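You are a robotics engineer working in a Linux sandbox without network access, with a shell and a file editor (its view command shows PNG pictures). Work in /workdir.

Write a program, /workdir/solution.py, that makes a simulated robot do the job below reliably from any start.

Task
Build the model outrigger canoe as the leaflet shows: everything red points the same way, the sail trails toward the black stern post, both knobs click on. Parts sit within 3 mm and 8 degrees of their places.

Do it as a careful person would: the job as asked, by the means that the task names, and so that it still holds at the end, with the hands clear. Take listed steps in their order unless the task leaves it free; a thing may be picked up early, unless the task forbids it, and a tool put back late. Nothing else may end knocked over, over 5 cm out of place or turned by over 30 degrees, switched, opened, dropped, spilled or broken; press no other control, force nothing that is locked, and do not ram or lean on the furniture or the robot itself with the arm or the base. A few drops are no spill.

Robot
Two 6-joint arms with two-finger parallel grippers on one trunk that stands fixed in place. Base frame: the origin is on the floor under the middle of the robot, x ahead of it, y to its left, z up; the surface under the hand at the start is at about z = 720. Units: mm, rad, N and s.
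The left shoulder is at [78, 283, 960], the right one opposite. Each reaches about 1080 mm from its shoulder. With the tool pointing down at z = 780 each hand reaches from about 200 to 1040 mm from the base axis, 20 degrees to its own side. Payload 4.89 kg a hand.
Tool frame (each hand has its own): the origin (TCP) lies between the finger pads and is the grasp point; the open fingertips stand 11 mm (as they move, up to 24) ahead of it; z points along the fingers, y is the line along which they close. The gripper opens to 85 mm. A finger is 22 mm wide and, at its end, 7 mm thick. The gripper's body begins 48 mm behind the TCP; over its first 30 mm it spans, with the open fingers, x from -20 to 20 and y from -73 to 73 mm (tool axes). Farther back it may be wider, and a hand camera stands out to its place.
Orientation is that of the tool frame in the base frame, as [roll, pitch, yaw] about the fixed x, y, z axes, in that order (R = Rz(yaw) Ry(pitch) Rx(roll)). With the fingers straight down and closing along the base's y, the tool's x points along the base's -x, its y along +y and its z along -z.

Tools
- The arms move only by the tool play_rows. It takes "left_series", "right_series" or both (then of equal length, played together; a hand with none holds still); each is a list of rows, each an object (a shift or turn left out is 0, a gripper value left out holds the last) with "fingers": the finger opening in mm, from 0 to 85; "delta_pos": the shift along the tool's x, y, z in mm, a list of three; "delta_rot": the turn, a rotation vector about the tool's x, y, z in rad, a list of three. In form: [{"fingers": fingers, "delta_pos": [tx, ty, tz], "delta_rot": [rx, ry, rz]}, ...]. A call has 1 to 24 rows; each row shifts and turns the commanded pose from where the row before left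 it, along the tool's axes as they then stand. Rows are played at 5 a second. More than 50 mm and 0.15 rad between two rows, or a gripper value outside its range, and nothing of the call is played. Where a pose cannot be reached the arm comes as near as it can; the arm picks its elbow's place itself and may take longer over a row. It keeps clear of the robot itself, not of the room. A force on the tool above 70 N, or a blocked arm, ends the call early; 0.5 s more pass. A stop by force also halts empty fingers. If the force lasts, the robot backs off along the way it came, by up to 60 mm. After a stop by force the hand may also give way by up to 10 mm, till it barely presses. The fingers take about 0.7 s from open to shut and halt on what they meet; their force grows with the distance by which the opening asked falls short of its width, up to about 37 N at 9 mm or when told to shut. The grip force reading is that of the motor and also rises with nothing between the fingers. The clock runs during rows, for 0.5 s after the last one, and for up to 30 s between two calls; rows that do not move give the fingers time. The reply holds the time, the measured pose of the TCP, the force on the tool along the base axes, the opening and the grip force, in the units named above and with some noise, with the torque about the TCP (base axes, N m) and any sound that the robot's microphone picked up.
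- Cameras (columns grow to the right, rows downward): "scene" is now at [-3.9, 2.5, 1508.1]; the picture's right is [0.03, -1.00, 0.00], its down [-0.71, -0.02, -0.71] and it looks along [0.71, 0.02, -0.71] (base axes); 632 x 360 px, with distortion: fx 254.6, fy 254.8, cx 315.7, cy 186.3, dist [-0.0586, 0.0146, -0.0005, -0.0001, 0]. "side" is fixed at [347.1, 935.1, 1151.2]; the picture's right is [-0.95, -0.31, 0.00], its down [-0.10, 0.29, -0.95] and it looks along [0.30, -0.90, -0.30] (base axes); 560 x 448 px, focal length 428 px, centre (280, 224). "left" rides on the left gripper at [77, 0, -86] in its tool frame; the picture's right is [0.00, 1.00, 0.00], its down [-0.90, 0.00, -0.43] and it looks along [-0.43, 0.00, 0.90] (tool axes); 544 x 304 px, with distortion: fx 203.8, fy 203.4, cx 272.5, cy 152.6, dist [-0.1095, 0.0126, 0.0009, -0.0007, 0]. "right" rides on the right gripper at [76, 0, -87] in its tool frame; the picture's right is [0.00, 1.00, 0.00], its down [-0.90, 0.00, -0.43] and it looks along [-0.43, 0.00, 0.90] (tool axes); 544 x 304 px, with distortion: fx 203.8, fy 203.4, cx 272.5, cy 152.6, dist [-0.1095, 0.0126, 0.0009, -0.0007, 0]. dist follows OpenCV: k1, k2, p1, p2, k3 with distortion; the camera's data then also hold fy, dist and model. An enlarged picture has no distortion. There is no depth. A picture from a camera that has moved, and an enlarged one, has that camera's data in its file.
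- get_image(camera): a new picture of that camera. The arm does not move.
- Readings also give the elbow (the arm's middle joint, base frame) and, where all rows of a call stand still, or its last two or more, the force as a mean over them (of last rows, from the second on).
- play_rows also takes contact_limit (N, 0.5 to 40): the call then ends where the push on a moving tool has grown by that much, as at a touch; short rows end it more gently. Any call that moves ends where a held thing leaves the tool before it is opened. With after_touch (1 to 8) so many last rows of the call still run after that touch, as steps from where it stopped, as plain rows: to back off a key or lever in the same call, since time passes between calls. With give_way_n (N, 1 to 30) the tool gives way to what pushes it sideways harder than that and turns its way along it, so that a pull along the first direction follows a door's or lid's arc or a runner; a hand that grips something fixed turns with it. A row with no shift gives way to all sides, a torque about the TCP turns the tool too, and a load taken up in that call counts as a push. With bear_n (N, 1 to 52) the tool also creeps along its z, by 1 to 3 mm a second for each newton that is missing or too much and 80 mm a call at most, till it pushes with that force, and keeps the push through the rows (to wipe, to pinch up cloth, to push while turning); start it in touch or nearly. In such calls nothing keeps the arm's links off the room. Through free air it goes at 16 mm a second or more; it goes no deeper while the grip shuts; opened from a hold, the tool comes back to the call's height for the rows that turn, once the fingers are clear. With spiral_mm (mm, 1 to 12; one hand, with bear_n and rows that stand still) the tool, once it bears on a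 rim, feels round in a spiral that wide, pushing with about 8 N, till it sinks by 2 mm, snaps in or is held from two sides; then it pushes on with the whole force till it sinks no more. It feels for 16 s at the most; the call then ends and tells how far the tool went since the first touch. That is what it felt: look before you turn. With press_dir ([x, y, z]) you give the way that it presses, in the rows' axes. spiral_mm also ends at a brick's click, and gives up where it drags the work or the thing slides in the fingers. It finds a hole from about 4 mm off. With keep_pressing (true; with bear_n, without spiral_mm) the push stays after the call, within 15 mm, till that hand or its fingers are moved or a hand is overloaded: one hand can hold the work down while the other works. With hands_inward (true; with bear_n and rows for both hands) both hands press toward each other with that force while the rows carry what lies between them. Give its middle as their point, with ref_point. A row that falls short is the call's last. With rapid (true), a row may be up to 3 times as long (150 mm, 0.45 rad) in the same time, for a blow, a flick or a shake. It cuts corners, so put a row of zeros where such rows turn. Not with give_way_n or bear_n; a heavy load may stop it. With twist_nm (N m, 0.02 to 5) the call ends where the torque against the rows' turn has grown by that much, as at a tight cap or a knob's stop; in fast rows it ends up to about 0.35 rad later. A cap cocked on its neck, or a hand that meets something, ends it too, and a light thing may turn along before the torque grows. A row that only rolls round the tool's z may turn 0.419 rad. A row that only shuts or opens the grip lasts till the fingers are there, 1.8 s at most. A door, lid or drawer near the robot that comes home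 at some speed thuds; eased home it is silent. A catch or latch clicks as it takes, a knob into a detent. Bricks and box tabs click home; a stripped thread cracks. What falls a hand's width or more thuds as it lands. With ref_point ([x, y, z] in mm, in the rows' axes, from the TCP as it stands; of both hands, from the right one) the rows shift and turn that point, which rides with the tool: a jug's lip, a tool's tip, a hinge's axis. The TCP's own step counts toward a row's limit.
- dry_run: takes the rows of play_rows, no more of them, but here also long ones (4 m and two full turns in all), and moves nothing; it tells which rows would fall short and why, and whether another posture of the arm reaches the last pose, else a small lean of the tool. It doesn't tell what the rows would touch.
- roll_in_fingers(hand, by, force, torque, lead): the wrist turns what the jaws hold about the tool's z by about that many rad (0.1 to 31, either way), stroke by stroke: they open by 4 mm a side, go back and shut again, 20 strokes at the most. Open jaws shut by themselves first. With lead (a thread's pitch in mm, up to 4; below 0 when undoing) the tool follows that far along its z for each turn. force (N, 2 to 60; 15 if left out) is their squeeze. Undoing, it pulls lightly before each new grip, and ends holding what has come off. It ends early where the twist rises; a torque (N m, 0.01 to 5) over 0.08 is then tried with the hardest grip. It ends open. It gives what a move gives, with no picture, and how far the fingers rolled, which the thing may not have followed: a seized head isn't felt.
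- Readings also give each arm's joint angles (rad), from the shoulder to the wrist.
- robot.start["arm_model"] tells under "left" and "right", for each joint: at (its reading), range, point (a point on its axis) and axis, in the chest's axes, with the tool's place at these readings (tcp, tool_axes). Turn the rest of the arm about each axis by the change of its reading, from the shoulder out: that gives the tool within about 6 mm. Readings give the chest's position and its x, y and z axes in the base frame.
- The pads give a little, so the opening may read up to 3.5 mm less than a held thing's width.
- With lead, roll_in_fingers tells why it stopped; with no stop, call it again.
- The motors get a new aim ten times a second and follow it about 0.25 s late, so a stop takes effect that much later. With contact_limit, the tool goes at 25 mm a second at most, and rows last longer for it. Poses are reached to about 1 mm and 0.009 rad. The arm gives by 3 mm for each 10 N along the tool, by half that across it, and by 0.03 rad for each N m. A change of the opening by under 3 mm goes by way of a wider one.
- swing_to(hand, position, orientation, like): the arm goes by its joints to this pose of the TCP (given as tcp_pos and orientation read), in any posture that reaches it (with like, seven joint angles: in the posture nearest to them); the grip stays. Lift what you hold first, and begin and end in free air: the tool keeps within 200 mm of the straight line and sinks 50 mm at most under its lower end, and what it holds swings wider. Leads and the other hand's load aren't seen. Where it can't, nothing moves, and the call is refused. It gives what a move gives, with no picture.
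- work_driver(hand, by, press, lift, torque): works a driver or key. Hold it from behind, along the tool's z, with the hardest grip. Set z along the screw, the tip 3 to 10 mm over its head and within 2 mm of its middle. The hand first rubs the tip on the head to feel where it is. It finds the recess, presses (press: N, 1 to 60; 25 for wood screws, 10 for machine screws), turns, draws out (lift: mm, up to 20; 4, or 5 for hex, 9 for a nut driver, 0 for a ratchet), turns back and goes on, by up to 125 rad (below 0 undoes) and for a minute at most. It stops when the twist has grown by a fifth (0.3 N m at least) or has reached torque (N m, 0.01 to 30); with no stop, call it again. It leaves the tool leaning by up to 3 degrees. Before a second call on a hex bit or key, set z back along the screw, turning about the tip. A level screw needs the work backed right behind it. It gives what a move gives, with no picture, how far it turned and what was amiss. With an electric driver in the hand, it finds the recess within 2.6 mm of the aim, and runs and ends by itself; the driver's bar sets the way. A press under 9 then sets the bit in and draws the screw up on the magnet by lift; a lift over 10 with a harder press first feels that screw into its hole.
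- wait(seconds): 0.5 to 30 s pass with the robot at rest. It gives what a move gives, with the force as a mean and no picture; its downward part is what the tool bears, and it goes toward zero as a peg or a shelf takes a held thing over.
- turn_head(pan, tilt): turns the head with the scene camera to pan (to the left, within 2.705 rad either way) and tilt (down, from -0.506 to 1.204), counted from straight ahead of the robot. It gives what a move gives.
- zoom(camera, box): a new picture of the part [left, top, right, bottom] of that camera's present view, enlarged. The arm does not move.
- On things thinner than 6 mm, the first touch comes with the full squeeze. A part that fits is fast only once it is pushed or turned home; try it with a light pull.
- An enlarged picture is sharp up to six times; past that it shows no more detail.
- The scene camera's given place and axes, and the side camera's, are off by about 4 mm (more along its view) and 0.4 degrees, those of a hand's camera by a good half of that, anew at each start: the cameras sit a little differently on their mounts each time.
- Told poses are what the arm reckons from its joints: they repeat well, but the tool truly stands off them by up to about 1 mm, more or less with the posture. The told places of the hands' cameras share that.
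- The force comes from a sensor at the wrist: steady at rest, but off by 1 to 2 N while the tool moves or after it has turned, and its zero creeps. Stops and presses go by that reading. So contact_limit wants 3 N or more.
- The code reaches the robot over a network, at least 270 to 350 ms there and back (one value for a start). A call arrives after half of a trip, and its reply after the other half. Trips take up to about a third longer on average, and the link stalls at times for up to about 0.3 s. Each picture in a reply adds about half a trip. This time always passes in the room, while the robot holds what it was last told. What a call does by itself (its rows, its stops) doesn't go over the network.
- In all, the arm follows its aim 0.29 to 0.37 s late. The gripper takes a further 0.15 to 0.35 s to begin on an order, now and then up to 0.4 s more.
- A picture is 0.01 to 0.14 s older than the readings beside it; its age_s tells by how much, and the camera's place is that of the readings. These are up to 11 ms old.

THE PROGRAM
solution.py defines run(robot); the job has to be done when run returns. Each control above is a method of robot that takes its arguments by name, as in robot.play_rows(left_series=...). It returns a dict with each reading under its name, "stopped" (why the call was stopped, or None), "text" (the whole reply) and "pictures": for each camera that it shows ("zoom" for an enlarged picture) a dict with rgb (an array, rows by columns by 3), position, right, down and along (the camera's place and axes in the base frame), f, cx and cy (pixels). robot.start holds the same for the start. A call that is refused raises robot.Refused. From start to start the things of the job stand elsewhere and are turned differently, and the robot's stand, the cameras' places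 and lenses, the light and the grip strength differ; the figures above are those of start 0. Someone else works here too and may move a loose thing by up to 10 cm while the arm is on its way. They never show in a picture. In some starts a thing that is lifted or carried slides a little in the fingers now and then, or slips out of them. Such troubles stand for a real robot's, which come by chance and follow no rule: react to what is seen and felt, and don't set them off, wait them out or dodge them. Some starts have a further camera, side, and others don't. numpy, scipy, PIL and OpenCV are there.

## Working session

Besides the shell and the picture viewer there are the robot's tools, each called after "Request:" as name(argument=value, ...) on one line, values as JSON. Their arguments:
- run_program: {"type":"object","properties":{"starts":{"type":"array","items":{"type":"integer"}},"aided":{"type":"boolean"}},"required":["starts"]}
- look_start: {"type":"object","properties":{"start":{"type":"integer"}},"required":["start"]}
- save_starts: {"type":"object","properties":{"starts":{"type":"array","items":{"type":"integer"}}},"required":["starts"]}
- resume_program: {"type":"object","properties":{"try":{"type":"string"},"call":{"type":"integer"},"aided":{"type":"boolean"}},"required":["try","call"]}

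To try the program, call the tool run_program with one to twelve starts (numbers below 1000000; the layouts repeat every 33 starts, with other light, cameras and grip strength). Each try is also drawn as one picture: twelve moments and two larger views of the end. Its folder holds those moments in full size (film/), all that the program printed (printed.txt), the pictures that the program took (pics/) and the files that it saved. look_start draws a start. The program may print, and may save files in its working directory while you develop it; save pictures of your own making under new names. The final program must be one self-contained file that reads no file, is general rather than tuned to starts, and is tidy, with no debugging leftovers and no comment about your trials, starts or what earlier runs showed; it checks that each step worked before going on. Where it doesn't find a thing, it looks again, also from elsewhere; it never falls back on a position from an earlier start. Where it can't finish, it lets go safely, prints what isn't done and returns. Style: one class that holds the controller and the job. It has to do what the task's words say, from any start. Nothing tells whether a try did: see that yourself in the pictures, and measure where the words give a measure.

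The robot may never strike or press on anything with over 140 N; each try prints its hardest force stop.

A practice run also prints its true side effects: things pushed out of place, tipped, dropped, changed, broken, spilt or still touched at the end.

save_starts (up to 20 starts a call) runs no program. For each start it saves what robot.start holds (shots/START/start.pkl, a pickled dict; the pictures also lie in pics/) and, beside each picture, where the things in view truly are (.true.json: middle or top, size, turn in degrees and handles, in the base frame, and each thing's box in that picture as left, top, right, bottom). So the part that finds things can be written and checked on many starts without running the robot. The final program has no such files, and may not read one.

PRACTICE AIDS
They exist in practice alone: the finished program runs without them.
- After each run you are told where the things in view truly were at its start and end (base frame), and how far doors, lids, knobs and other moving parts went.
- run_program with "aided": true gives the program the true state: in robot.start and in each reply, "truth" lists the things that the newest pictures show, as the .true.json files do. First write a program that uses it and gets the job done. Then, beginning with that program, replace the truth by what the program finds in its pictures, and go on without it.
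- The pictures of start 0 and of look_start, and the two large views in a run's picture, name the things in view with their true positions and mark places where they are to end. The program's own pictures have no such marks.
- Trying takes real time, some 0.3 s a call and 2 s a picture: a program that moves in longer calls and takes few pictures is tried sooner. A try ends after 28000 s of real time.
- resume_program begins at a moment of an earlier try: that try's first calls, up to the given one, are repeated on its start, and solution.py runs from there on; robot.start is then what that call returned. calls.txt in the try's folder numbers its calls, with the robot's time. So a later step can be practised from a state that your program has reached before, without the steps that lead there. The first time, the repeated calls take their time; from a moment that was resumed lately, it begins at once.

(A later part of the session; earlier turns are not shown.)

```bash
cd /workdir && cat src/10_robot.py src/20_vision.py
```

```text
class CanoeBuilder:
    """Controls the robot and does the job. A step that goes wrong raises RuntimeError."""

    def __init__(self, robot):
        self.robot, self.state = robot, robot.start
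        self.random = np.random.default_rng(0)
        self.lenses = dict(robot.start["pictures"])
        self.aim = {hand: self.tool(hand) for hand in SIDE}
        self.mount = {hand: inv(self.tool(hand)) @ self.told_pose(self.lenses[hand]) for hand in SIDE}
        self.trim = np.eye(4)   # how the head's camera stands off its told place
        self.table = 720.0
        self.heard = ""
        self.fixtures = {}      # name: pose
        self.loose = []         # parts seen lying about: kind, pose, belief
        self.built = {}         # number of the step: part
        self.held = None        # hand, kind, grip (the tool's pose in the part's frame), width

    # ------------------------------------------------------------ moving

    def tool(self, hand):
        turn = Rotation.from_euler("xyz", self.state[hand + "_orientation"])
        return frame(self.state[hand + "_tcp_pos"], turn.as_rotvec())

    def joints(self, hand):
        return np.delete(self.state[hand + "_joint angles"], 2)

    def opening(self, hand):
        return float(self.state[hand + "_grip_width"])

    def play(self, hand, rows, **options):
        """Plays rows; False if the robot stopped them."""
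        for first in range(0, len(rows), 24):
            self.state = self.robot.play_rows(**{hand + "_series": rows[first:first + 24]}, **options)
            self.heard += str(self.state.get("heard", ""))
            if self.state["stopped"]:
                self.aim[hand] = self.tool(hand)
                return False
        return True

    def follow(self, hand, poses, **options):
        rows = []
        for pose in poses:
            step = inv(self.aim[hand]) @ pose
            rows.append({"delta_pos": step[:3, 3].tolist(), "delta_rot": turn_of(step).tolist()})
            self.aim[hand] = pose
        return self.play(hand, rows, **options)

    def line(self, start, goal, stride):
        step = inv(start) @ goal
        count = int(max(norm(step[:3, 3]) / stride, norm(turn_of(step)) / 0.14)) + 1
        return [start @ frame(step[:3, 3] * share, turn_of(step) * share)
                for share in np.arange(1, count + 1) / count]

    def glide(self, hand, goal, stride=15):
        """Moves straight through free air and comes to rest."""
        if not self.follow(hand, self.line(self.aim[hand], goal, stride) + [goal]):
            raise RuntimeError(f"the {hand} hand was {self.state['stopped']}")

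    def feel(self, hand, goal, stride, limit):
        """Moves straight until something pushes back; tells whether it did."""
        way = unit(goal[:3, 3] - self.aim[hand][:3, 3])
        if self.follow(hand, self.line(self.aim[hand], goal, stride), contact_limit=limit):
            return False
        if "row's line" in self.state["stopped"]:
            self.aim[hand] = frame(way * (way @ (self.tool(hand) - goal)[:3, 3])) @ goal
        return True

    def set_fingers(self, hand, width):
        self.play(hand, [{"fingers": float(width)}, {}])

    def bodies(self, without=None):
        parts = [part for part in (*self.loose, *self.built.values()) if part is not without]
        return ([(FIXTURES[name], pose) for name, pose in self.fixtures.items() if name != without]
                + [(part.kind.shape, part.pose) for part in parts])

    def keep_out(self):
        return [(KEEP_OUT[name], pose) for name, pose in self.fixtures.items() if name in KEEP_OUT]

    def arm_balls(self, hand, joints, balls):
        tools, centres, radii = arm_frames(hand, joints)
        return np.concatenate([centres, carried(tools, balls)], 1), np.r_[radii, balls[:, 3]]

    def load_balls(self, hand):
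        """Balls around the gripper as it is now and around what it holds."""
        balls = hand_balls(round(self.opening(hand)))
        if self.held and self.held.hand == hand:
            load = part_balls(self.held.kind.name)
            return np.r_[balls, np.c_[apply(inv(self.held.grip), load[:, :3]), load[:, 3]]]
        return balls

    def room(self, hand, joints, balls, without=None):
        """The gap between the arm, in each of these postures, and the things on the table."""
        centres, radii = self.arm_balls(hand, joints, balls)
        over_table = (centres[..., 2] - radii).min(1) - self.table - 36
        return gap_to_bodies(centres, radii, self.bodies(without) + self.keep_out(), over_table)

    def find_path(self, hand, goal):
        """Postures that lead from the present one to the goal without touching anything."""
        start, balls = joints_for(hand, self.aim[hand])[0][0], self.load_balls(hand)
        other, other_radii = self.arm_balls(OTHER[hand], self.joints(OTHER[hand]), self.load_balls(OTHER[hand]))

        def gaps(joints):
            apart = gap_to_balls(*self.arm_balls(hand, joints, balls), other[0], other_radii)
            return np.minimum(self.room(hand, joints, balls), apart - 10)

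        ends = np.array([start, goal])
        end_gaps = gaps(ends)

        def free(joints):
            away = cdist(joints * JOINT_COST, ends * JOINT_COST)
            return gaps(joints) > np.minimum((end_gaps + 30 * away).min(1), ROOMY) - 1.5

        def between(a, b):
            return np.linspace(a, b, int(norm((b - a) * JOINT_COST) / 0.04) + 2)

        if free(between(start, goal)).all():
            return ends
        for scatter, count in ((0.25, 40), (0.5, 80), (0.9, 120)):
            share = np.clip(self.random.uniform(-0.6, 1.6, (count, 1)), 0, 1)
            nodes = start + share * (goal - start) + (
                self.random.normal(size=(count, 6)) * self.random.uniform(0, scatter, (count, 1)) / JOINT_COST)
            nodes[:, 1] -= self.random.uniform(0, 0.2 + scatter / 2, count)
            nodes = np.clip(nodes, JOINT_LOW, JOINT_HIGH)
            nodes = np.r_[ends, nodes[free(nodes)]]
            lengths, cleared = cdist(nodes * JOINT_COST, nodes * JOINT_COST) + 0.1, set()
            for _ in range(150):
                previous = dijkstra(lengths, indices=1, return_predecessors=True)[1]
                path = [0]
                while previous[path[-1]] >= 0:
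                    path.append(previous[path[-1]])
                if len(path) == 1:
                    break
                for a, b in zip(path, path[1:]):
                    if (a, b) not in cleared and not free(between(nodes[a], nodes[b])).all():
                        lengths[a, b] = lengths[b, a] = np.inf
                        break
                    cleared.add((a, b))
                else:
                    return nodes[path]
        raise RuntimeError(f"no free way for the {hand} arm")

    def travel(self, hand, goal):
        """Takes the hand to a pose by a free way and lets it come to rest."""
        joints, reachable = joints_for(hand, goal)
        if not reachable[0]:
            raise RuntimeError(f"the {hand} arm does not reach")
        path, poses = self.find_path(hand, joints[0]), [self.aim[hand]]
        for a, b in zip(path, path[1:]):
            fine = np.linspace(0, 1, 60)
            tools = arm_frames(hand, a + fine[:, None] * (b - a))[0]
            turns = Rotation.from_matrix(tools[:, :3, :3])
            effort = np.r_[0, np.cumsum(np.maximum(norm(np.diff(tools[:, :3, 3], axis=0), axis=1) / 44,
                                                   (turns[:-1].inv() * turns[1:]).magnitude() / 0.135))]
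            pace = np.r_[0.4, np.ones(int(effort[-1] + 0.2)), 0.4]
            shares = np.interp(np.cumsum(pace) / pace.sum() * effort[-1], effort, fine)
            for pose in arm_frames(hand, a + shares[:, None] * (b - a))[0]:
                poses += self.line(poses[-1], pose, 49)
        if not self.follow(hand, poses[1:] + [goal]):
            raise RuntimeError(f"the {hand} hand was {self.state['stopped']}")
        miss = inv(goal) @ self.tool(hand)
        if norm(miss[:3, 3]) > 4 or norm(turn_of(miss)) > 0.04:
            self.aim[hand] = self.tool(hand)
            raise RuntimeError(f"the {hand} hand fell short")
        self.aim[hand] = goal @ frame(0.3 * miss[:3, 3], 0.3 * turn_of(miss))

    def park(self, hand):
        """Takes the hand out to its side, clear of the work and of the head's view."""
        side = SIDE[hand]
        rest = axes_frame((500, 600 * side, self.table + 270), (-0.4 * side, 1, 0), -Z)
        if norm(self.aim[hand][:3, 3] - rest[:3, 3]) > 20:
            joints = joints_for(hand, rest)[0]
            joints[0, 5] = np.clip(self.joints(hand)[5], -2, 2)
            self.travel(hand, arm_frames(hand, joints)[0][0])

    # ------------------------------------------------------------ pictures

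    @staticmethod
    def make_view(picture, pose, blinds):
        """A picture as lightness, yellowness and redness, with its camera and what hides it."""
        level = cv2.GaussianBlur(picture["rgb"].astype(np.float32), (0, 0), 0.7) / 255
        red, green, blue = cv2.split(np.log((level + 0.06) / (1.2 - level)))
        tint = cv2.merge([(red + green + blue) / 3, (red + green) / 2 - blue, red - green])
        return SimpleNamespace(level=level, tint=tint, pose=pose, f=picture["f"], votes=None, known=None,
                               centre=np.array([picture["cx"], picture["cy"]]) - 0.5,
                               size=np.array(tint.shape[1::-1]), blinds=blinds)

    @staticmethod
    def project(view, points):
        local = (points - view.pose[:3, 3]) @ view.pose[:3, :3]
        return local[..., :2] / np.maximum(local[..., 2:], 1) * view.f + view.centre

    @staticmethod
    def rays(view, pixels):
        local = np.c_[(pixels - view.centre) / view.f, np.ones(len(pixels))]
        return unit(local @ view.pose[:3, :3].T)

    def in_picture(self, view, points):
        pixels = self.project(view, points)
        return ((pixels > 0) & (pixels < view.size - 1)).all(-1)

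    def on_level(self, view, pixels, height):
        eye, rays = view.pose[:3, 3], self.rays(view, np.atleast_2d(pixels))
        return eye + rays * (height - eye[2]) / np.minimum(rays[:, 2:], -0.01)

    def trace(self, view, pixels, bodies):
        """Distance, colour and normal of what these pixels should show of (shape, pose) bodies."""
        rays = self.rays(view, pixels)
        depth, colour = np.full(len(rays), 1e5), np.full(len(rays), TABLE)
        normal = np.tile(Z, (len(rays), 1))
        for shape, pose in bodies:
            eye, local = apply(inv(pose), view.pose[:3, 3]), rays @ pose[:3, :3]
            for piece in shape:
                drawn = self.project(view, apply(pose, piece.points))
                near = np.flatnonzero(((pixels > drawn.min(0)) & (pixels < drawn.max(0))).all(1))
                if not len(near):
                    continue
                slope = local[near] @ piece.planes[:, :3].T + 1e-12
                reach = -(piece.planes[:, :3] @ eye + piece.planes[:, 3] + 0.005) / slope
                entries = np.where(slope < 0, reach, 0)
                entry = entries.max(1)
                hit = (entry < np.where(slope > 0, reach, 1e9).min(1)) & (entry < depth[near])
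                depth[near[hit]], colour[near[hit]] = entry[hit], piece.colour
                normal[near[hit]] = piece.planes[entries[hit].argmax(1), :3] @ pose[:3, :3].T
        return depth, colour, normal

    def outline(self, view, shape, pose, others):
        """Points along the shape's edges that this view should show, with the colours beside."""
        eye = np.r_[apply(inv(pose), view.pose[:3, 3]), 1]
        edges = []
        for piece in shape:
            first, second = (piece.planes @ eye > 0)[piece.faces].T
            edges.append(piece.edges[(first != second) | (first & piece.sharp)])
        edges = apply(pose, np.concatenate(edges))
        along = np.diff(self.project(view, edges), axis=1)[:, 0]
        lengths = np.minimum(norm(along, axis=1), 1500) + 1e-6
        ends = np.cumsum(lengths)
        ticks = np.arange(0.5, ends[-1], np.clip(ends[-1] / 300, 1, 3))
        edge = np.searchsorted(ends, ticks)
        share = ((ends[edge] - ticks) / lengths[edge])[:, None]
        points = edges[edge, 0] * share + edges[edge, 1] * (1 - share)
        pixels = self.project(view, points)
        keep = np.flatnonzero(((pixels > 4) & (pixels < view.size - 5)).all(1))
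        keep = keep[::len(keep) // 900 + 1]
        points, pixels, across = points[keep], pixels[keep], unit(along[edge[keep]][:, ::-1] * (1, -1))
        probes = np.concatenate([pixels, pixels - across, pixels + across])
        depth, colour, normal = (np.split(found, 3) for found in self.trace(
            view, probes, [(shape, pose), *others, *view.blinds]))
        crease = ((normal[1] * normal[2]).sum(1) < 0.6) | (abs(depth[1] - depth[2]) > 8)
        keep = ((depth[0] > norm(points - view.pose[:3, 3], axis=1) - 0.4)
                & ((colour[1] != colour[2]) | crease) & (colour[1] != UNSEEN) & (colour[2] != UNSEEN))
        return points[keep], pixels[keep], across[keep], colour[1][keep], colour[2][keep]

    def edge_evidence(self, view, shape, pose, others, pivot, reach):
        """For each edge point: how it moves with the pose, and where across it edges are seen.

        The offsets run from -reach to reach pixels, in half pixels.
        """
        points, pixels, across, before, after = self.outline(view, shape, pose, others)
        if not len(points):
            return None
        offsets = np.arange(-2 * reach - 6, 2 * reach + 7) / 2
        line = pixels[:, None] + offsets[:, None] * across[:, None]
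        sideways = 1.2 * across[:, None, ::-1] * (1, -1)

        def sample(image, shift):
            return cv2.remap(image, (line + shift).astype(np.float32), None, cv2.INTER_LINEAR,
                             borderMode=cv2.BORDER_REPLICATE)

        strips = [sample(view.level, shift) for shift in (-sideways, 0, sideways)]
        level = sum(strips) / 3
        slope = norm(ndimage.gaussian_filter1d(level, 1.2, axis=1, order=1), axis=2) * 2
        skew = norm(strips[2] - strips[0], axis=2) / 2.4
        left, mid, right = slope[:, 5:-7], slope[:, 6:-6], slope[:, 7:-5]
        strength = np.tanh(slope / (0.012 + 0.03 * level.mean(2))) * slope ** 2 / (
            slope ** 2 + 2 * skew ** 2 + 1e-9)
        tint = sample(view.tint, 0)
        expected = (TINT[after] - TINT[before]) * (0.3, 1, 1)
        step = (tint[:, 10:-2] - tint[:, 2:-10]) * (0.3, 1, 1)
        agreement = np.einsum("nkc,nc->nk", step, expected) / (
            (expected ** 2).sum(1, keepdims=True) + 0.1)
        peaks = ((mid >= left) & (mid > right)) * strength[:, 6:-6] * np.clip(0.5 + 1.5 * agreement, 0, 1)
        places = offsets[6:-6] + np.clip((right - left) / (2 * mid - left - right + 1e-9), -1, 1) / 4
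        arms = points - pivot[:3, 3]
        motions = [*pivot[:3, :3].T, *(np.cross(axis, arms) for axis in pivot[:3, :3].T)]
        lever = np.stack([((self.project(view, points + 1e-3 * motion) - pixels) * across).sum(1) * 1e3
                          for motion in motions], 1)
        return lever, peaks, places, np.where(before == after, 0.5, 1.0)

    def best_shift(self, lever, peaks, spread):
        """The change of pose, within about twice the spread, that lays most points on edges."""
        rows = np.arange(0, len(peaks), len(peaks) // 350 + 1)
        lever, peaks = lever[rows] * spread, peaks[rows]
        middle, index = peaks.shape[1] // 2, np.arange(len(rows))
        width = 2 * np.sqrt((lever ** 2).sum(1).mean())
        leaders, scale = np.zeros((1, 6)), 1.2
        while scale == 1.2 or scale * width > 1.2:
            blur = max(scale * width / 7, 1.5)
            field = ndimage.gaussian_filter1d(
                ndimage.maximum_filter1d(peaks, 2 * int(blur) + 1, axis=1), blur / 1.5, axis=1)
            field[:, [0, -1]] = 0
            tries = leaders[self.random.integers(len(leaders), size=2500)]
            tries = np.r_[leaders, tries + scale * self.random.normal(size=tries.shape)]
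            cells = np.clip(np.rint(2 * tries @ lever.T).astype(int) + middle, 0, 2 * middle)
            merit = field[index, cells].mean(1) - 0.004 * (tries ** 2).sum(1)
            leaders, scale = tries[np.argsort(-merit)[:12]], scale * 0.35
        return leaders[0] * spread

    def fit(self, views, shape, pose, spread, others=(), pivot=None):
        """Moves the pose until the shape's edges lie on those in the views.

        spread holds the pose's uncertainty along and about the pivot's axes. The result gives
        the pose, the share of the edge points that were found and how many were looked for.
        """
        spread = np.array(spread, float)
        pivot = frame(apply(pose, middle_of(shape))) if pivot is None else pivot
        radius = norm(apply(pose, corners_of(shape)) - pivot[:3, 3], axis=1).mean()
        scale = max(view.f / norm(view.pose[:3, 3] - apply(pose, middle_of(shape))) for view in views)
        play = 2.5 * scale * np.hypot(spread[:3].max(), spread[3:].max() * radius)
        change, found = np.zeros(6), SimpleNamespace(pose=pose, support=0.0, count=0)
        for share in (1, 0.25, 0) if play > 16 else (1, 0):
            reach = int(np.clip(play * share, 4, 110))
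            evidence = [self.edge_evidence(view, shape, found.pose, others, pivot @ frame(change[:3]), reach)
                        for view in views]
            if not any(evidence):
                return SimpleNamespace(pose=pose, support=0.0, count=0)
            lever, peaks, places, worth = map(np.concatenate, zip(*filter(None, evidence)))
            step = self.best_shift(lever, peaks, spread * share) if share else np.zeros(6)
            index = np.arange(len(lever))
            for slack in (1.6, 1.2, 1.0, 1.0):
                nearness = peaks * np.exp(-0.5 * ((places - (lever @ step)[:, None]) / slack) ** 2)
                nearest = nearness.argmax(1)
                trust = nearness[index, nearest] * worth * min(1, 15 / len(lever)) / (0.07 + (0.22 * scale) ** 2)
                step = np.linalg.solve(lever.T * trust @ lever + np.diag(spread ** -2),
                                       lever.T * trust @ places[index, nearest] - change / spread ** 2)
            change += step
            found = SimpleNamespace(pose=pivot @ frame(change[:3], change[3:]) @ inv(pivot) @ pose,
                                    support=nearness.max(1).sum() / worth.sum(), count=len(lever))
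        return found
```

```bash
cd /workdir && cat src/21_find.py src/22_examine.py
```

```text
    @staticmethod
    def told_pose(picture):
        return axes_frame(picture["position"], np.array(picture["down"]), np.array(picture["along"]))

    def look(self, camera, points, margin=1.15, detail=2.8):
        """An enlarged view from this camera that takes in these points, at up to detail pixels a mm."""
        lens = self.lenses[camera]
        pose = self.tool(camera) @ self.mount[camera] if camera in SIDE else self.told_pose(lens) @ self.trim
        local = apply(inv(pose), points)
        flat = np.clip(local[:, :2] / np.maximum(local[:, 2:], 10), (-1.2, -0.8), (1.2, 0.8))
        (k1, k2), square = lens.get("dist", (0, 0))[:2], (flat ** 2).sum(1, keepdims=True)
        pixels = flat * (1 + k1 * square + k2 * square ** 2) * lens["f"] + (lens["cx"], lens["cy"])
        size = np.array(lens["rgb"].shape[1::-1])
        share = max(*np.ptp(pixels, axis=0) / size * margin, lens["f"] / norm(local.mean(0)) / detail)
        half = size / 2 * np.clip(share, 1 / 6, 0.85)
        middle = np.clip((pixels.min(0) + pixels.max(0)) / 2, half, size - half)
        reply = self.robot.zoom(camera=camera, box=np.r_[middle - half, middle + half].round(1).tolist())
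        blinds = [(finger_shape(self.opening(hand)), self.tool(hand)) for hand in SIDE
                  if hand == camera or (self.held and hand == self.held.hand)]
        return self.make_view(reply["pictures"]["zoom"], pose, blinds)

    def calibrate(self, hand):
        """Finds how the hand's camera truly sits, from its view of the fingers."""
        self.travel(hand, axes_frame((470, 220 * SIDE[hand], self.table + 270), Y, np.array([-0.5, 0, -1])))
        for width, needed in ((80, 0.65), (60, 0.6), (70, 0.5)):
            self.set_fingers(hand, width)
            fingers, tool = finger_shape(self.opening(hand)), self.tool(hand)
            view = self.look(hand, apply(tool, corners_of(fingers[:2])), 1.15, 6)
            view.blinds = []
            for play in (5, 3, 2):
                fits = [self.fit([view], fingers[:2], tool, [play] * 3 + [0.002] * 3, [(fingers[2:], tool)],
                                 view.pose) for _ in range(3)]
                found = max(fits, key=lambda found: found.support)
                tool = found.pose
            if found.support > needed:
                self.mount[hand] = inv(tool) @ view.pose
                return
        raise RuntimeError(f"the {hand} camera does not show the fingers")

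    # ------------------------------------------------------------ finding things

    def votes(self, view):
        """How much each pixel looks pale, red, brown and dark, against the table around it."""
        if view.votes is None:
            distance = norm(self.on_level(view, view.size / 2, self.table)[0] - view.pose[:3, 3])
            shrink = np.clip(distance / view.f / 4, 0.03, 0.6)
            small = cv2.resize(view.tint, None, fx=shrink, fy=shrink, interpolation=cv2.INTER_AREA)
            light = small[small[..., 0] >= np.percentile(small[..., 0], 80) - 1.5]
            usual = np.r_[np.median(light[:, 0]), np.percentile(light[:, 1:], 35, axis=0)]
            plain = (abs(small - usual)[..., 1:] < (0.45, 0.25)).all(2) & (small[..., 0] > usual[0] - 1.1)
            nearest = ndimage.distance_transform_edt(~plain, return_distances=False, return_indices=True)
            gain = np.array([40, 120, 120], np.float32)
            ground = np.clip(small[tuple(nearest)] * gain + 128, 0, 255).astype(np.uint8)
            ground = cv2.medianBlur(np.pad(ground, ((12, 12), (12, 12), (0, 0)), "symmetric"), 25)[12:-12, 12:-12]
            ground = cv2.resize((ground - np.float32(127.5)) / gain, tuple(view.size))
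            ground[..., 0] = np.maximum(ground[..., 0], usual[0] - 0.3)
            light, yellow, red = cv2.split(cv2.GaussianBlur(view.tint - ground, (0, 0), 0.8))

            def ramp(value, low, high):
                return np.clip((value - low) / (high - low), 0, 1)

            ruddy, scarlet = ramp(red - 0.3 * yellow, 0.12, 0.22), ramp(red - 0.4 * yellow, 0.62, 0.85)
            pale = ramp(yellow, 0.09, 0.22) * (1 - ruddy)
            view.votes = cv2.merge([pale, scarlet, ruddy - scarlet, ramp(-light, 0.6, 1.2) * (1 - ruddy - pale)])
        return view.votes

    def cover(self, view, shape, pose):
        """Pixels spread over a shape as this view shows it, their depths and colours, and its area."""
        drawn = self.project(view, apply(pose, corners_of(shape)))
        pixels = np.stack(np.meshgrid(*np.linspace(drawn.min(0), drawn.max(0), 40).T), 2).reshape(-1, 2)
        depth, colour, _ = self.trace(view, pixels, [(shape, pose)])
        own = colour != TABLE
        area = np.prod(np.ptp(drawn, axis=0) / 39 / view.f) * (depth[own] ** 2).sum()
        return pixels[own], depth[own], colour[own], area

    def propose(self, view, shape, pose, turns, place, known=False):
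        """Turns and slides a shape over a place, to where the colours suit it; (merit, pose), best first."""
        votes = self.votes(view)
        if view.known is not known:
            view.known = known
            view.merits = 1.2 * votes + 0.6 * votes[..., :3].sum(2, keepdims=True) + 0.3 * votes[..., 3:] - 0.8
            view.merits[known] = view.merits[[0, -1]] = view.merits[:, [0, -1]] = -0.05
        pixels, depth, colour, area = self.cover(view, shape, pose)
        few = self.random.permutation(len(pixels))[:int(700 / np.sqrt(len(turns) + 8))]
        points = view.pose[:3, 3] + self.rays(view, pixels[few]) * depth[few, None]
        pivot, layers = frame(apply(pose, middle_of(shape))), np.minimum(colour[few], DARK) - 1
        target, results = self.project(view, place), [(0.0, pose)]
        for turn in turns if len(few) else ():
            change = pivot @ frame(turn=Z * turn) @ inv(pivot)
            turned = apply(change, points)
            drawn = self.project(view, turned)
            columns, rows = (np.clip(along + (aim + 0.5 - along[:, None]), 0, size - 1).astype(int)
                             for along, aim, size in zip(drawn.T, target, view.size))
            merits = view.merits[rows, columns, layers].mean(1)
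            anchor = turned[merits.argmax()]
            shift = self.on_level(view, target, anchor[2])[0] - anchor
            results.append((merits.max() * area, frame(shift) @ change @ pose))
        return sorted(results, key=lambda result: -result[0])

    def check(self, view, shape, pose, spread, others, pivot=None):
        """Fits a shape, and adds how much of it is in sight and how well edges and colours agree."""
        found = self.fit([view], shape, pose, spread, others, pivot)
        found.seen, found.belief = 0.0, 0.0
        pixels, depth, colour, _ = self.cover(view, shape, found.pose)
        shown = (((pixels > 0) & (pixels < view.size - 1)).all(1)
                 & (self.trace(view, pixels, [*others, *view.blinds])[0] > depth - 1))
        if found.count and shown.any():
            column, row = np.rint(pixels[shown]).astype(int).T
            votes, colour = self.votes(view)[row, column], colour[shown]
            agreement = min(1.0, 0.3 + 1.4 * votes[np.arange(len(votes)), np.minimum(colour, DARK) - 1].mean())
            if (colour == RED).sum() > 3:
                agreement *= min(1.0, 0.5 + 1.5 * votes[colour == RED, 1:3].sum(1).mean())
            agreement *= max(0.5, 1 - 4 * (votes[:, 1] * (colour == PALE)).mean())
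            found.seen, found.belief = shown.mean(), found.support * agreement
        return found

    def check_lying(self, view, kind, pose, others):
        """Checks a part on its support; the float also end for end."""
        middle = frame(apply(pose, middle_of(kind.shape)))
        fits = [self.check(view, kind.shape, middle @ spin @ inv(middle) @ pose, (2.5, 2.5, 0.3, 0.008, 0.008, 0.05), others)
                for spin in spins(2 if kind.name == "float" else 1)]
        return max(fits, key=lambda found: found.belief)

    def is_vacant(self, kind, pose):
        """Whether nothing known stands where this part would."""
        balls = part_balls(kind.name)
        cores = apply(pose, np.r_[balls[:, :3], [middle_of(kind.shape)]])[:, None]
        inside = gap_to_bodies(cores, [2], self.bodies(), np.ones(len(cores))) < 0
        return inside.mean() < 0.35 and not inside[-1]

    def ground_under(self, point):
        """The height of the table, stand or block under a point."""
        for name, slab in (("hull", HULL[1]), ("block", BLOCK[0])):
            if name in self.fixtures:
                local = apply(inv(self.fixtures[name]), point)[:2]
                if (local > slab.low[:2]).all() and (local < slab.high[:2]).all():
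                    return self.table + slab.high[2]
        return self.table

    def blobs(self, view, mask, least):
        """The thickest places of the patches in a mask that cover over least mm2, largest first."""
        count, labels, stats, _ = cv2.connectedComponentsWithStats(mask.astype(np.uint8))
        thickness = cv2.distanceTransform(np.pad(mask, 1).astype(np.uint8), cv2.DIST_L2, 3)[1:-1, 1:-1]
        cores = np.reshape(ndimage.maximum_position(thickness, labels, range(count)), (-1, 2))[1:, ::-1]
        places = self.on_level(view, cores, self.table + 12)
        areas = stats[1:, 4] * (norm(places - view.pose[:3, 3], axis=1) / view.f) ** 2
        return [places[i] for i in np.argsort(-areas) if areas[i] > least]

    def explained(self, view):
        """The pixels that show a known thing or lie outside the work area."""
        rows, columns = np.mgrid[1:view.size[1]:3, 1:view.size[0]:3]
        pixels = np.c_[columns.ravel(), rows.ravel()].astype(float)
        colour = self.trace(view, pixels, self.bodies() + self.keep_out() + view.blinds)[1]
        spots = apply(inv(self.fixtures["hull"]), self.on_level(view, pixels, self.table))[:, :2]
        outside = ((spots < WORK_AREA[0]) | (spots > WORK_AREA[1])).any(1)
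        mask = (outside | (colour != TABLE)).reshape(rows.shape).astype(np.uint8)
        bare = (~outside & (colour == DARK)).reshape(rows.shape).astype(np.uint8)
        return [cv2.resize(layer, tuple(view.size)) for layer in (mask - bare, mask)]

    def discover(self, view, names):
        """Adds parts of these kinds for the coloured patches that nothing known accounts for."""
        votes, tried, masks = self.votes(view), [], None
        scale = view.f / norm(self.on_level(view, view.size / 2, self.table)[0] - view.pose[:3, 3])
        brush = np.ones((2 * int(1.5 * scale) + 3,) * 2, np.uint8)
        coloured, dark = (cv2.morphologyEx((layer > 0.5).astype(np.uint8), cv2.MORPH_OPEN, brush[1:-1, 1:-1]) > 0
                          for layer in (votes[..., :3].sum(2), votes[..., 3] * ("stern post" in names)))
        for _ in range(14):
            masks = masks or [cv2.dilate(mask, brush) > 0 for mask in self.explained(view)]
            places = [place for place in self.blobs(view, (coloured & ~masks[0]) | (dark & ~masks[1]), 50)
                      if all(norm(place - other) > 8 for other in tried)]
            if not places:
                return
            tried.append(places[0])
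            part = self.identify(view, names, places[0], masks[0] | (dark & masks[1]))
            if part:
                self.loose.append(part)
                masks = None

    def identify(self, view, names, place, known):
        """The part of one of these kinds that lies at a place, if any fits."""
        ground, guesses = frame((*place[:2], self.ground_under(place))), []
        for kind in (KINDS[name] for name in names):
            count = 24 + int(np.ptp(corners_of(kind.shape), axis=0).max() / 6)
            for number, rest in enumerate(kind.rests):
                turns = headings(kind, rest, count)
                likely = 1 if number < kind.usual else 0.8
                for _, pose in self.propose(view, kind.shape, ground @ rest, turns, place, known)[:min(len(turns), 3)]:
                    merit, pose = self.propose(view, kind.shape, pose, np.array([-2, 0, 2]) / count, place, known)[0]
                    guesses.append((merit * likely, kind, pose))
        guesses.sort(key=lambda guess: -guess[0])
        best, part, tried = 0, None, []
        for merit, kind, pose in guesses:
            if merit > max(0.6 * guesses[0][0], 40) and tried.count(kind.name) < 3:
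                tried.append(kind.name)
                found = self.check_lying(view, kind, pose, self.bodies())
                if found.belief > max(0.45, best / merit) and found.seen > 0.6 and self.is_vacant(kind, found.pose):
                    best = found.belief * merit
                    part = SimpleNamespace(kind=kind, pose=found.pose, belief=found.belief * found.seen)
        return part

    def missing(self):
        """The kinds of which fewer parts are known for sure than the kit has."""
        sure = [part for part in self.loose if part.belief > SURE]
        known = [part.kind.name for part in (*sure, *self.built.values(), self.held) if part]
        return [name for name, kind in KINDS.items() if known.count(name) < kind.count]

    def forget(self, part):
        self.loose = [other for other in self.loose if other is not part]

    def observe(self, view, target=None):
        """Brings what is known about the things in this view up to date; of a target more is asked."""
        for name, pose in list(self.fixtures.items()):
            if name != "hull":
                found = self.fit([view], FIXTURES[name], pose, (3, 3, 0.1, 1e-3, 1e-3, 0.01), self.bodies(name))
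                if found.support > 0.5 and found.count > 120:
                    self.fixtures[name] = found.pose
        doubtful = []
        for part in sorted(self.loose, key=lambda part: part.belief):
            found = self.check_lying(view, part.kind, part.pose, self.bodies(part))
            if found.seen > 0.45 and found.belief > 0.36:
                faded = part is target and found.belief < 0.7 * part.belief
                part.pose, part.belief = found.pose, max(part.belief, found.belief * found.seen)
                if found.seen > 0.75 and (faded or part.belief < SURE + 0.05):
                    self.forget(part)
                    doubtful.append(part)
            elif found.seen > 0.45 and (part is target or found.belief < 0.3):
                self.forget(part)
        for name, place in IN_BLOCK:
            if "block" in self.fixtures and name in self.missing():
                found = self.check_lying(view, KINDS[name], self.fixtures["block"] @ place, self.bodies())
                if found.seen > 0.6 and found.belief > 0.36 and self.is_vacant(KINDS[name], frame(Z * 6) @ found.pose):
                    self.loose.append(SimpleNamespace(kind=KINDS[name], pose=found.pose, belief=found.belief + 0.1))
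        built = [part.kind.name for part in self.built.values()]
        alike = [name for name in ("float", "boom", "seat", "strut", "knob", "prow board")
                 if built.count(name) < KINDS[name].count]
        self.discover(view, sorted({*alike, *self.missing()}))
        self.loose += [part for part in doubtful if self.is_vacant(part.kind, frame(Z * 3) @ part.pose)]

    def guess_fixture(self, view, shape, colour):
        """The likeliest poses of a large thing, going by the patches of its colour."""
        mask = cv2.morphologyEx((colour > 0.5).astype(np.uint8), cv2.MORPH_OPEN, np.ones((7, 7), np.uint8))
        guesses = []
        for place in [place for place in self.blobs(view, mask, 1500) if 400 < place[0] < 1200][:6]:
            pose = frame((*place[:2], self.table)) @ frame(-middle_of(shape) * (1, 1, 0))
            for _, pose in self.propose(view, shape, pose, np.arange(36) * np.pi / 18, place)[:3]:
                for _ in range(2):
                    merit, pose = self.propose(view, shape, pose, (-0.06, 0, 0.06), place)[0]
                guesses.append((merit, pose))
        return [pose for _, pose in sorted(guesses, key=lambda guess: -guess[0])[:8]]

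    def confirm_fixture(self, view, name, shape, poses):
        """Fits a large thing's edges from these poses, and keeps the best fit if it is a clear one."""
        for play, keep in ((14, 4), (10, 2), (4, 1)):
            fits = [self.fit([view], shape, pose, (play, play, 0.1, 1e-3, 1e-3, play / 200), self.bodies(name))
                    for pose in poses if self.in_picture(view, apply(pose, corners_of(shape))).mean() > 0.7]
            fits.sort(key=lambda found: -found.support)
            poses = [found.pose for found in fits[:keep]]
        self.trace_fixture(name, fits)
        if not fits or fits[0].support < CLEAR_FIT[name]:
            return False
        self.move_fixture(name, poses[0])
        return True

    def find_fixture(self, view, name):
        """Looks for a large thing where it last was and where colours suggest, then all over its side."""
        shape, votes = FIXTURES[name], self.votes(view)
        poses = [self.fixtures[name]] if name in self.fixtures else []
        if name == "hull":
            return self.confirm_fixture(view, name, shape, poses + self.guess_fixture(
                view, shape, votes[..., 1:3].sum(2)))
        if name == "block" and not poses:
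            shape = BLOCK + [solid(piece.colour, apply(place, piece.points))
                             for kind, place in IN_BLOCK[:3] for piece in SHAPES[kind]]
            poses = self.guess_fixture(view, shape, votes[..., 1:].sum(2))
        spots = product(*map(range, *BESIDE[name], (40, 40)), [0])
        return "hull" in self.fixtures and (self.confirm_fixture(view, name, shape, poses) or self.confirm_fixture(
            view, name, FIXTURES[name], [self.fixtures["hull"] @ frame(spot) for spot in spots]))

    def move_fixture(self, name, pose):
        if name == "hull":
            for part in self.built.values():
                part.pose = pose @ inv(self.fixtures[name]) @ part.pose
        self.fixtures[name] = pose

    def overview(self):
        """Finds the hull, the parts block, the leaflet and the rack with the head's camera."""
        for hand in SIDE:
            self.park(hand)
        unseen = list(FIXTURES)
        field = [(600, 600, self.table), (600, -650, self.table), (1100, 0, self.table + 250)]
        for pan in (0.0, 0.25, -0.25, 0.05):
            if unseen:
                self.state = self.robot.turn_head(pan=pan, tilt=0.8)
                self.lenses["scene"] = self.robot.get_image(camera="scene")["pictures"]["scene"]
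                view = self.look("scene", apply(frame(turn=Z * pan), field), 1.0)
                unseen = [name for name in unseen if not self.find_fixture(view, name)]
        for name in ("hull", "block", "leaflet"):
            if name not in self.fixtures:
                raise RuntimeError(f"the {name} is not to be seen")

    def look_round(self):
        self.overview()
        self.survey()

    def survey(self):
        """Looks the whole table over with the head's camera."""
        for ys, x in product(((-130, 400), (-400, -60)), (-280, 30, 340)):
            corners = list(product((x - 260, x + 260), ys, [0]))
            self.observe(self.look("scene", apply(self.fixtures["hull"], corners), 1.0))

    def peer(self, point, distance, without=None, earlier=()):
        """Brings a hand's camera to a clear view of a point, unlike the earlier views; tells which hand."""
        ways = [(0, 0), *product((0.25, 0.5, 0.75, 1.0), np.arange(12) * np.pi / 6)]
        slants = np.array([slant for slant, _ in ways])
        outward = np.array([(np.sin(s) * np.cos(a), np.sin(s) * np.sin(a), np.cos(s)) for s, a in ways])
        steps = np.arange(30, distance, 8)
        open_view = gap_to_bodies(point + outward[:, None] * steps[:, None], np.ones(len(steps)),
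                                  self.bodies(without), np.full(len(ways), float(ROOMY)))
        cameras = np.array([axes_frame(point + way * distance * far, Y, -way) @ spin @ frame(turn=X * -0.12)
                            for way in outward for far in (1, 1.4) for spin in spins(12)])
        alike = sum(outward @ unit(view.pose[:3, 3] - point) > 0.8 for view in earlier)
        demerits = (np.repeat(4 * slants + 0.5 * (ROOMY - open_view) + 10 * alike, 24)
                    + np.tile(np.repeat((0, 2), 12), len(ways)))
        choices = []
        for hand in SIDE:
            tools = cameras @ inv(self.mount[hand])
            joints, good = joints_for(hand, tools)
            good[good] = self.room(hand, joints[good], self.load_balls(hand)) >= ROOMY
            effort = 0.6 * norm((joints - self.joints(hand)) * JOINT_COST, axis=1)
            effort += norm(point - arm_root(hand)) / 50 + self.random.uniform(0, 0.5, len(tools))
            choices += [(demerits[i] + effort[i], hand, tools[i]) for i in np.flatnonzero(good)]
        if not choices:
            raise RuntimeError("no camera can be brought to look there")
        _, hand, tool = min(choices, key=lambda choice: choice[0])
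        self.park(OTHER[hand])
        self.travel(hand, tool)
        return hand

    def inspect(self, point, radius):
        """Takes a close look at the table around a point."""
        hand = self.peer(point, 110 + radius)
        self.observe(self.look(hand, [point + radius * spin[:3, 0] for spin in spins(12)], 1.0))

    def measure_hull(self):
        """Measures the hull from close by, and corrects the head's camera and its findings by that."""
        for _ in range(3):
            rough = self.fixtures["hull"]
            hand = self.peer(apply(rough, (0, -45, DECK)), 230)
            view = self.look(hand, apply(rough, corners_of(HULL)), 1.05)
            found = self.check(view, HULL, rough, (8, 8, 0.1, 1e-4, 1e-4, 0.02), self.bodies("hull"))
            if found.belief > 0.4:
                break
        else:
            raise RuntimeError("the hull cannot be measured")
        change, head = found.pose @ inv(rough), self.told_pose(self.lenses["scene"])
        self.trim = inv(head) @ change @ head @ self.trim
        self.fixtures = {name: change @ pose for name, pose in self.fixtures.items()}
        for part in self.loose:
            part.pose = change @ part.pose

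    def measure_table(self, hand):
        """Finds the table's height by a light touch of the fingertips at a free spot."""
        tip = fingertip(0) - 0.7
        tool = axes_frame(self.free_spots()[0] + Z * tip, Y, -Z)
        self.set_fingers(hand, 0)
        self.travel(hand, frame(Z * 60) @ tool)
        self.glide(hand, frame(Z * 12) @ tool)
        if not self.feel(hand, frame(Z * -15) @ tool, 1.0, 4):
            raise RuntimeError("the table is not where it is seen")
        rise = self.tool(hand)[2, 3] - tip - self.table
        self.table += rise
        self.fixtures = {name: frame(Z * rise) @ pose for name, pose in self.fixtures.items()}
        for part in self.loose:
            part.pose = frame(Z * rise) @ part.pose
        self.glide(hand, frame(Z * 60) @ tool)

    def search(self, names):
        """Looks for parts with the hands' cameras, first where the head's camera cannot see."""
        spots = apply(self.fixtures["hull"], list(product(*map(range, *WORK_AREA, (30, 30)), [8])))
        eye = np.array(self.lenses["scene"]["position"])
        sight = spots[:, None] + unit(eye - spots)[:, None] * np.arange(0, 380, 8)[:, None]
        hidden = gap_to_bodies(sight, np.full(sight.shape[1], 8), self.bodies(), np.ones(len(spots))) < 0
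        taken = gap_to_bodies(sight[:, :1], [7], [(LEAFLET, self.fixtures["leaflet"])], np.ones(len(spots))) < 0
        promise = np.where(hidden, 1.0, 0.03) * ~taken
        promise[[self.ground_under(spot) > self.table for spot in spots]] *= 0.2
        for part in self.loose:
            if part.belief <= SURE:
                promise[norm(spots - part.pose[:3, 3], axis=1) < 90] += 4 if part.kind.name in names else 1
        near = cdist(spots, spots) < 110
        while set(names) & set(self.missing()) and (near @ promise).max() > 0.25:
            best = (near @ promise * ~taken).argmax()
            promise[near[best]] = 0
            self.succeeds(self.inspect, spots[best], 130)

    def colour_clues(self, view):
        """At every other pixel: how deep the known things lie, and what speaks for each colour before them."""
        rows, columns = np.mgrid[:view.size[1]:2, :view.size[0]:2]
        depth, colour, _ = (found.reshape(*rows.shape, -1) for found in self.trace(
            view, np.c_[columns.ravel(), rows.ravel()].astype(float), self.bodies() + view.blinds))
        light, votes = view.tint[::2, ::2, 0], self.votes(view)[::2, ::2]
        darker = cv2.morphologyEx(cv2.medianBlur(light, 5), cv2.MORPH_BLACKHAT, np.ones((25, 25)))
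        likeness = np.dstack([votes @ LOOKS_LIKE, np.clip(3 * darker - 0.7, 0, 1) * votes[..., 3]])
        expected = (colour == np.arange(PALE, PAD)) | (colour == PAD) | (colour == PAPER)
        return depth[..., 0], np.where(expected, np.minimum(2 * likeness - 1, 0), 2 * likeness - 1)

    def colour_merit(self, views, clues, points, colours):
        """How far the views bear out that there is something of these colours at these points."""
        merit = -1.0 * (points[..., 2] < self.table)
        for view, (depth, signs) in zip(views, clues):
            pixels = np.clip(self.project(view, points) + 1, 0, view.size - 1).astype(int) // 2
            row, column = pixels[..., 1], pixels[..., 0]
            shown = self.in_picture(view, points) & (norm(points - view.pose[:3, 3], axis=-1) < depth[row, column] + 2)
            merit += np.where(shown, signs[row, column, colours - 1], -0.2) / len(views)
        return merit

    def guess_poses(self, views, kind, point, radius):
        """Poses near a point, lying or leaning, in which a part suits the colours of all these views."""
        clues, (marks, colours), random = [self.colour_clues(view) for view in views], marks_of(kind.name), self.random
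        spots = (*point[:2], self.table) + random.uniform((-radius, -radius, 0), (radius, radius, 90), (60000, 3))
        merit = self.colour_merit(views, clues, spots, np.bincount(colours).argmax())
        chance, guesses = np.exp(9 * merit), []
        for rest in kind.rests:
            turns = Rotation.from_rotvec(Z * random.uniform(0, 2 * np.pi, (3000, 1))).as_matrix() @ rest[:3, :3]
            shifts = random.choice(spots, 3000, p=chance / chance.sum()) - np.einsum("nij,nj->ni", turns, random.choice(marks, 3000))
            for play, keep, brood in ((0, 60, 1), (8, 30, 40), (6, 20, 60), (4, 12, 80), (2.5, 12, 80), (1.5, 12, 80)):
                steps = play * random.normal(size=(len(turns), brood, 6)) * np.linspace(0, 1, brood)[:, None]
                swings = Rotation.from_rotvec(steps[..., 3:].reshape(-1, 3) / (20 + norm(marks, axis=1).max()))
                turns = swings.as_matrix() @ np.repeat(turns, brood, 0)
                shifts = (shifts[:, None] + steps[..., :3]).reshape(-1, 3)
                merit = self.colour_merit(views, clues, marks @ turns.transpose(0, 2, 1) + shifts[:, None], colours)
                merit = (merit.mean(1) + 0.2 * turns[:, 2] @ rest[2, :3]).reshape(-1, brood)
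                best = (merit.argmax(1) + brood * np.arange(len(merit)))[np.argsort(-merit.max(1))[:keep]]
                turns, shifts = turns[best], shifts[best]
            for turn, shift, worth in zip(turns, shifts, merit.ravel()[best]):
                guesses.append((worth - 0.2, axes_frame(shift, *turn.T[1:]) @ frame(-middle_of(kind.shape))))
        return guesses
```

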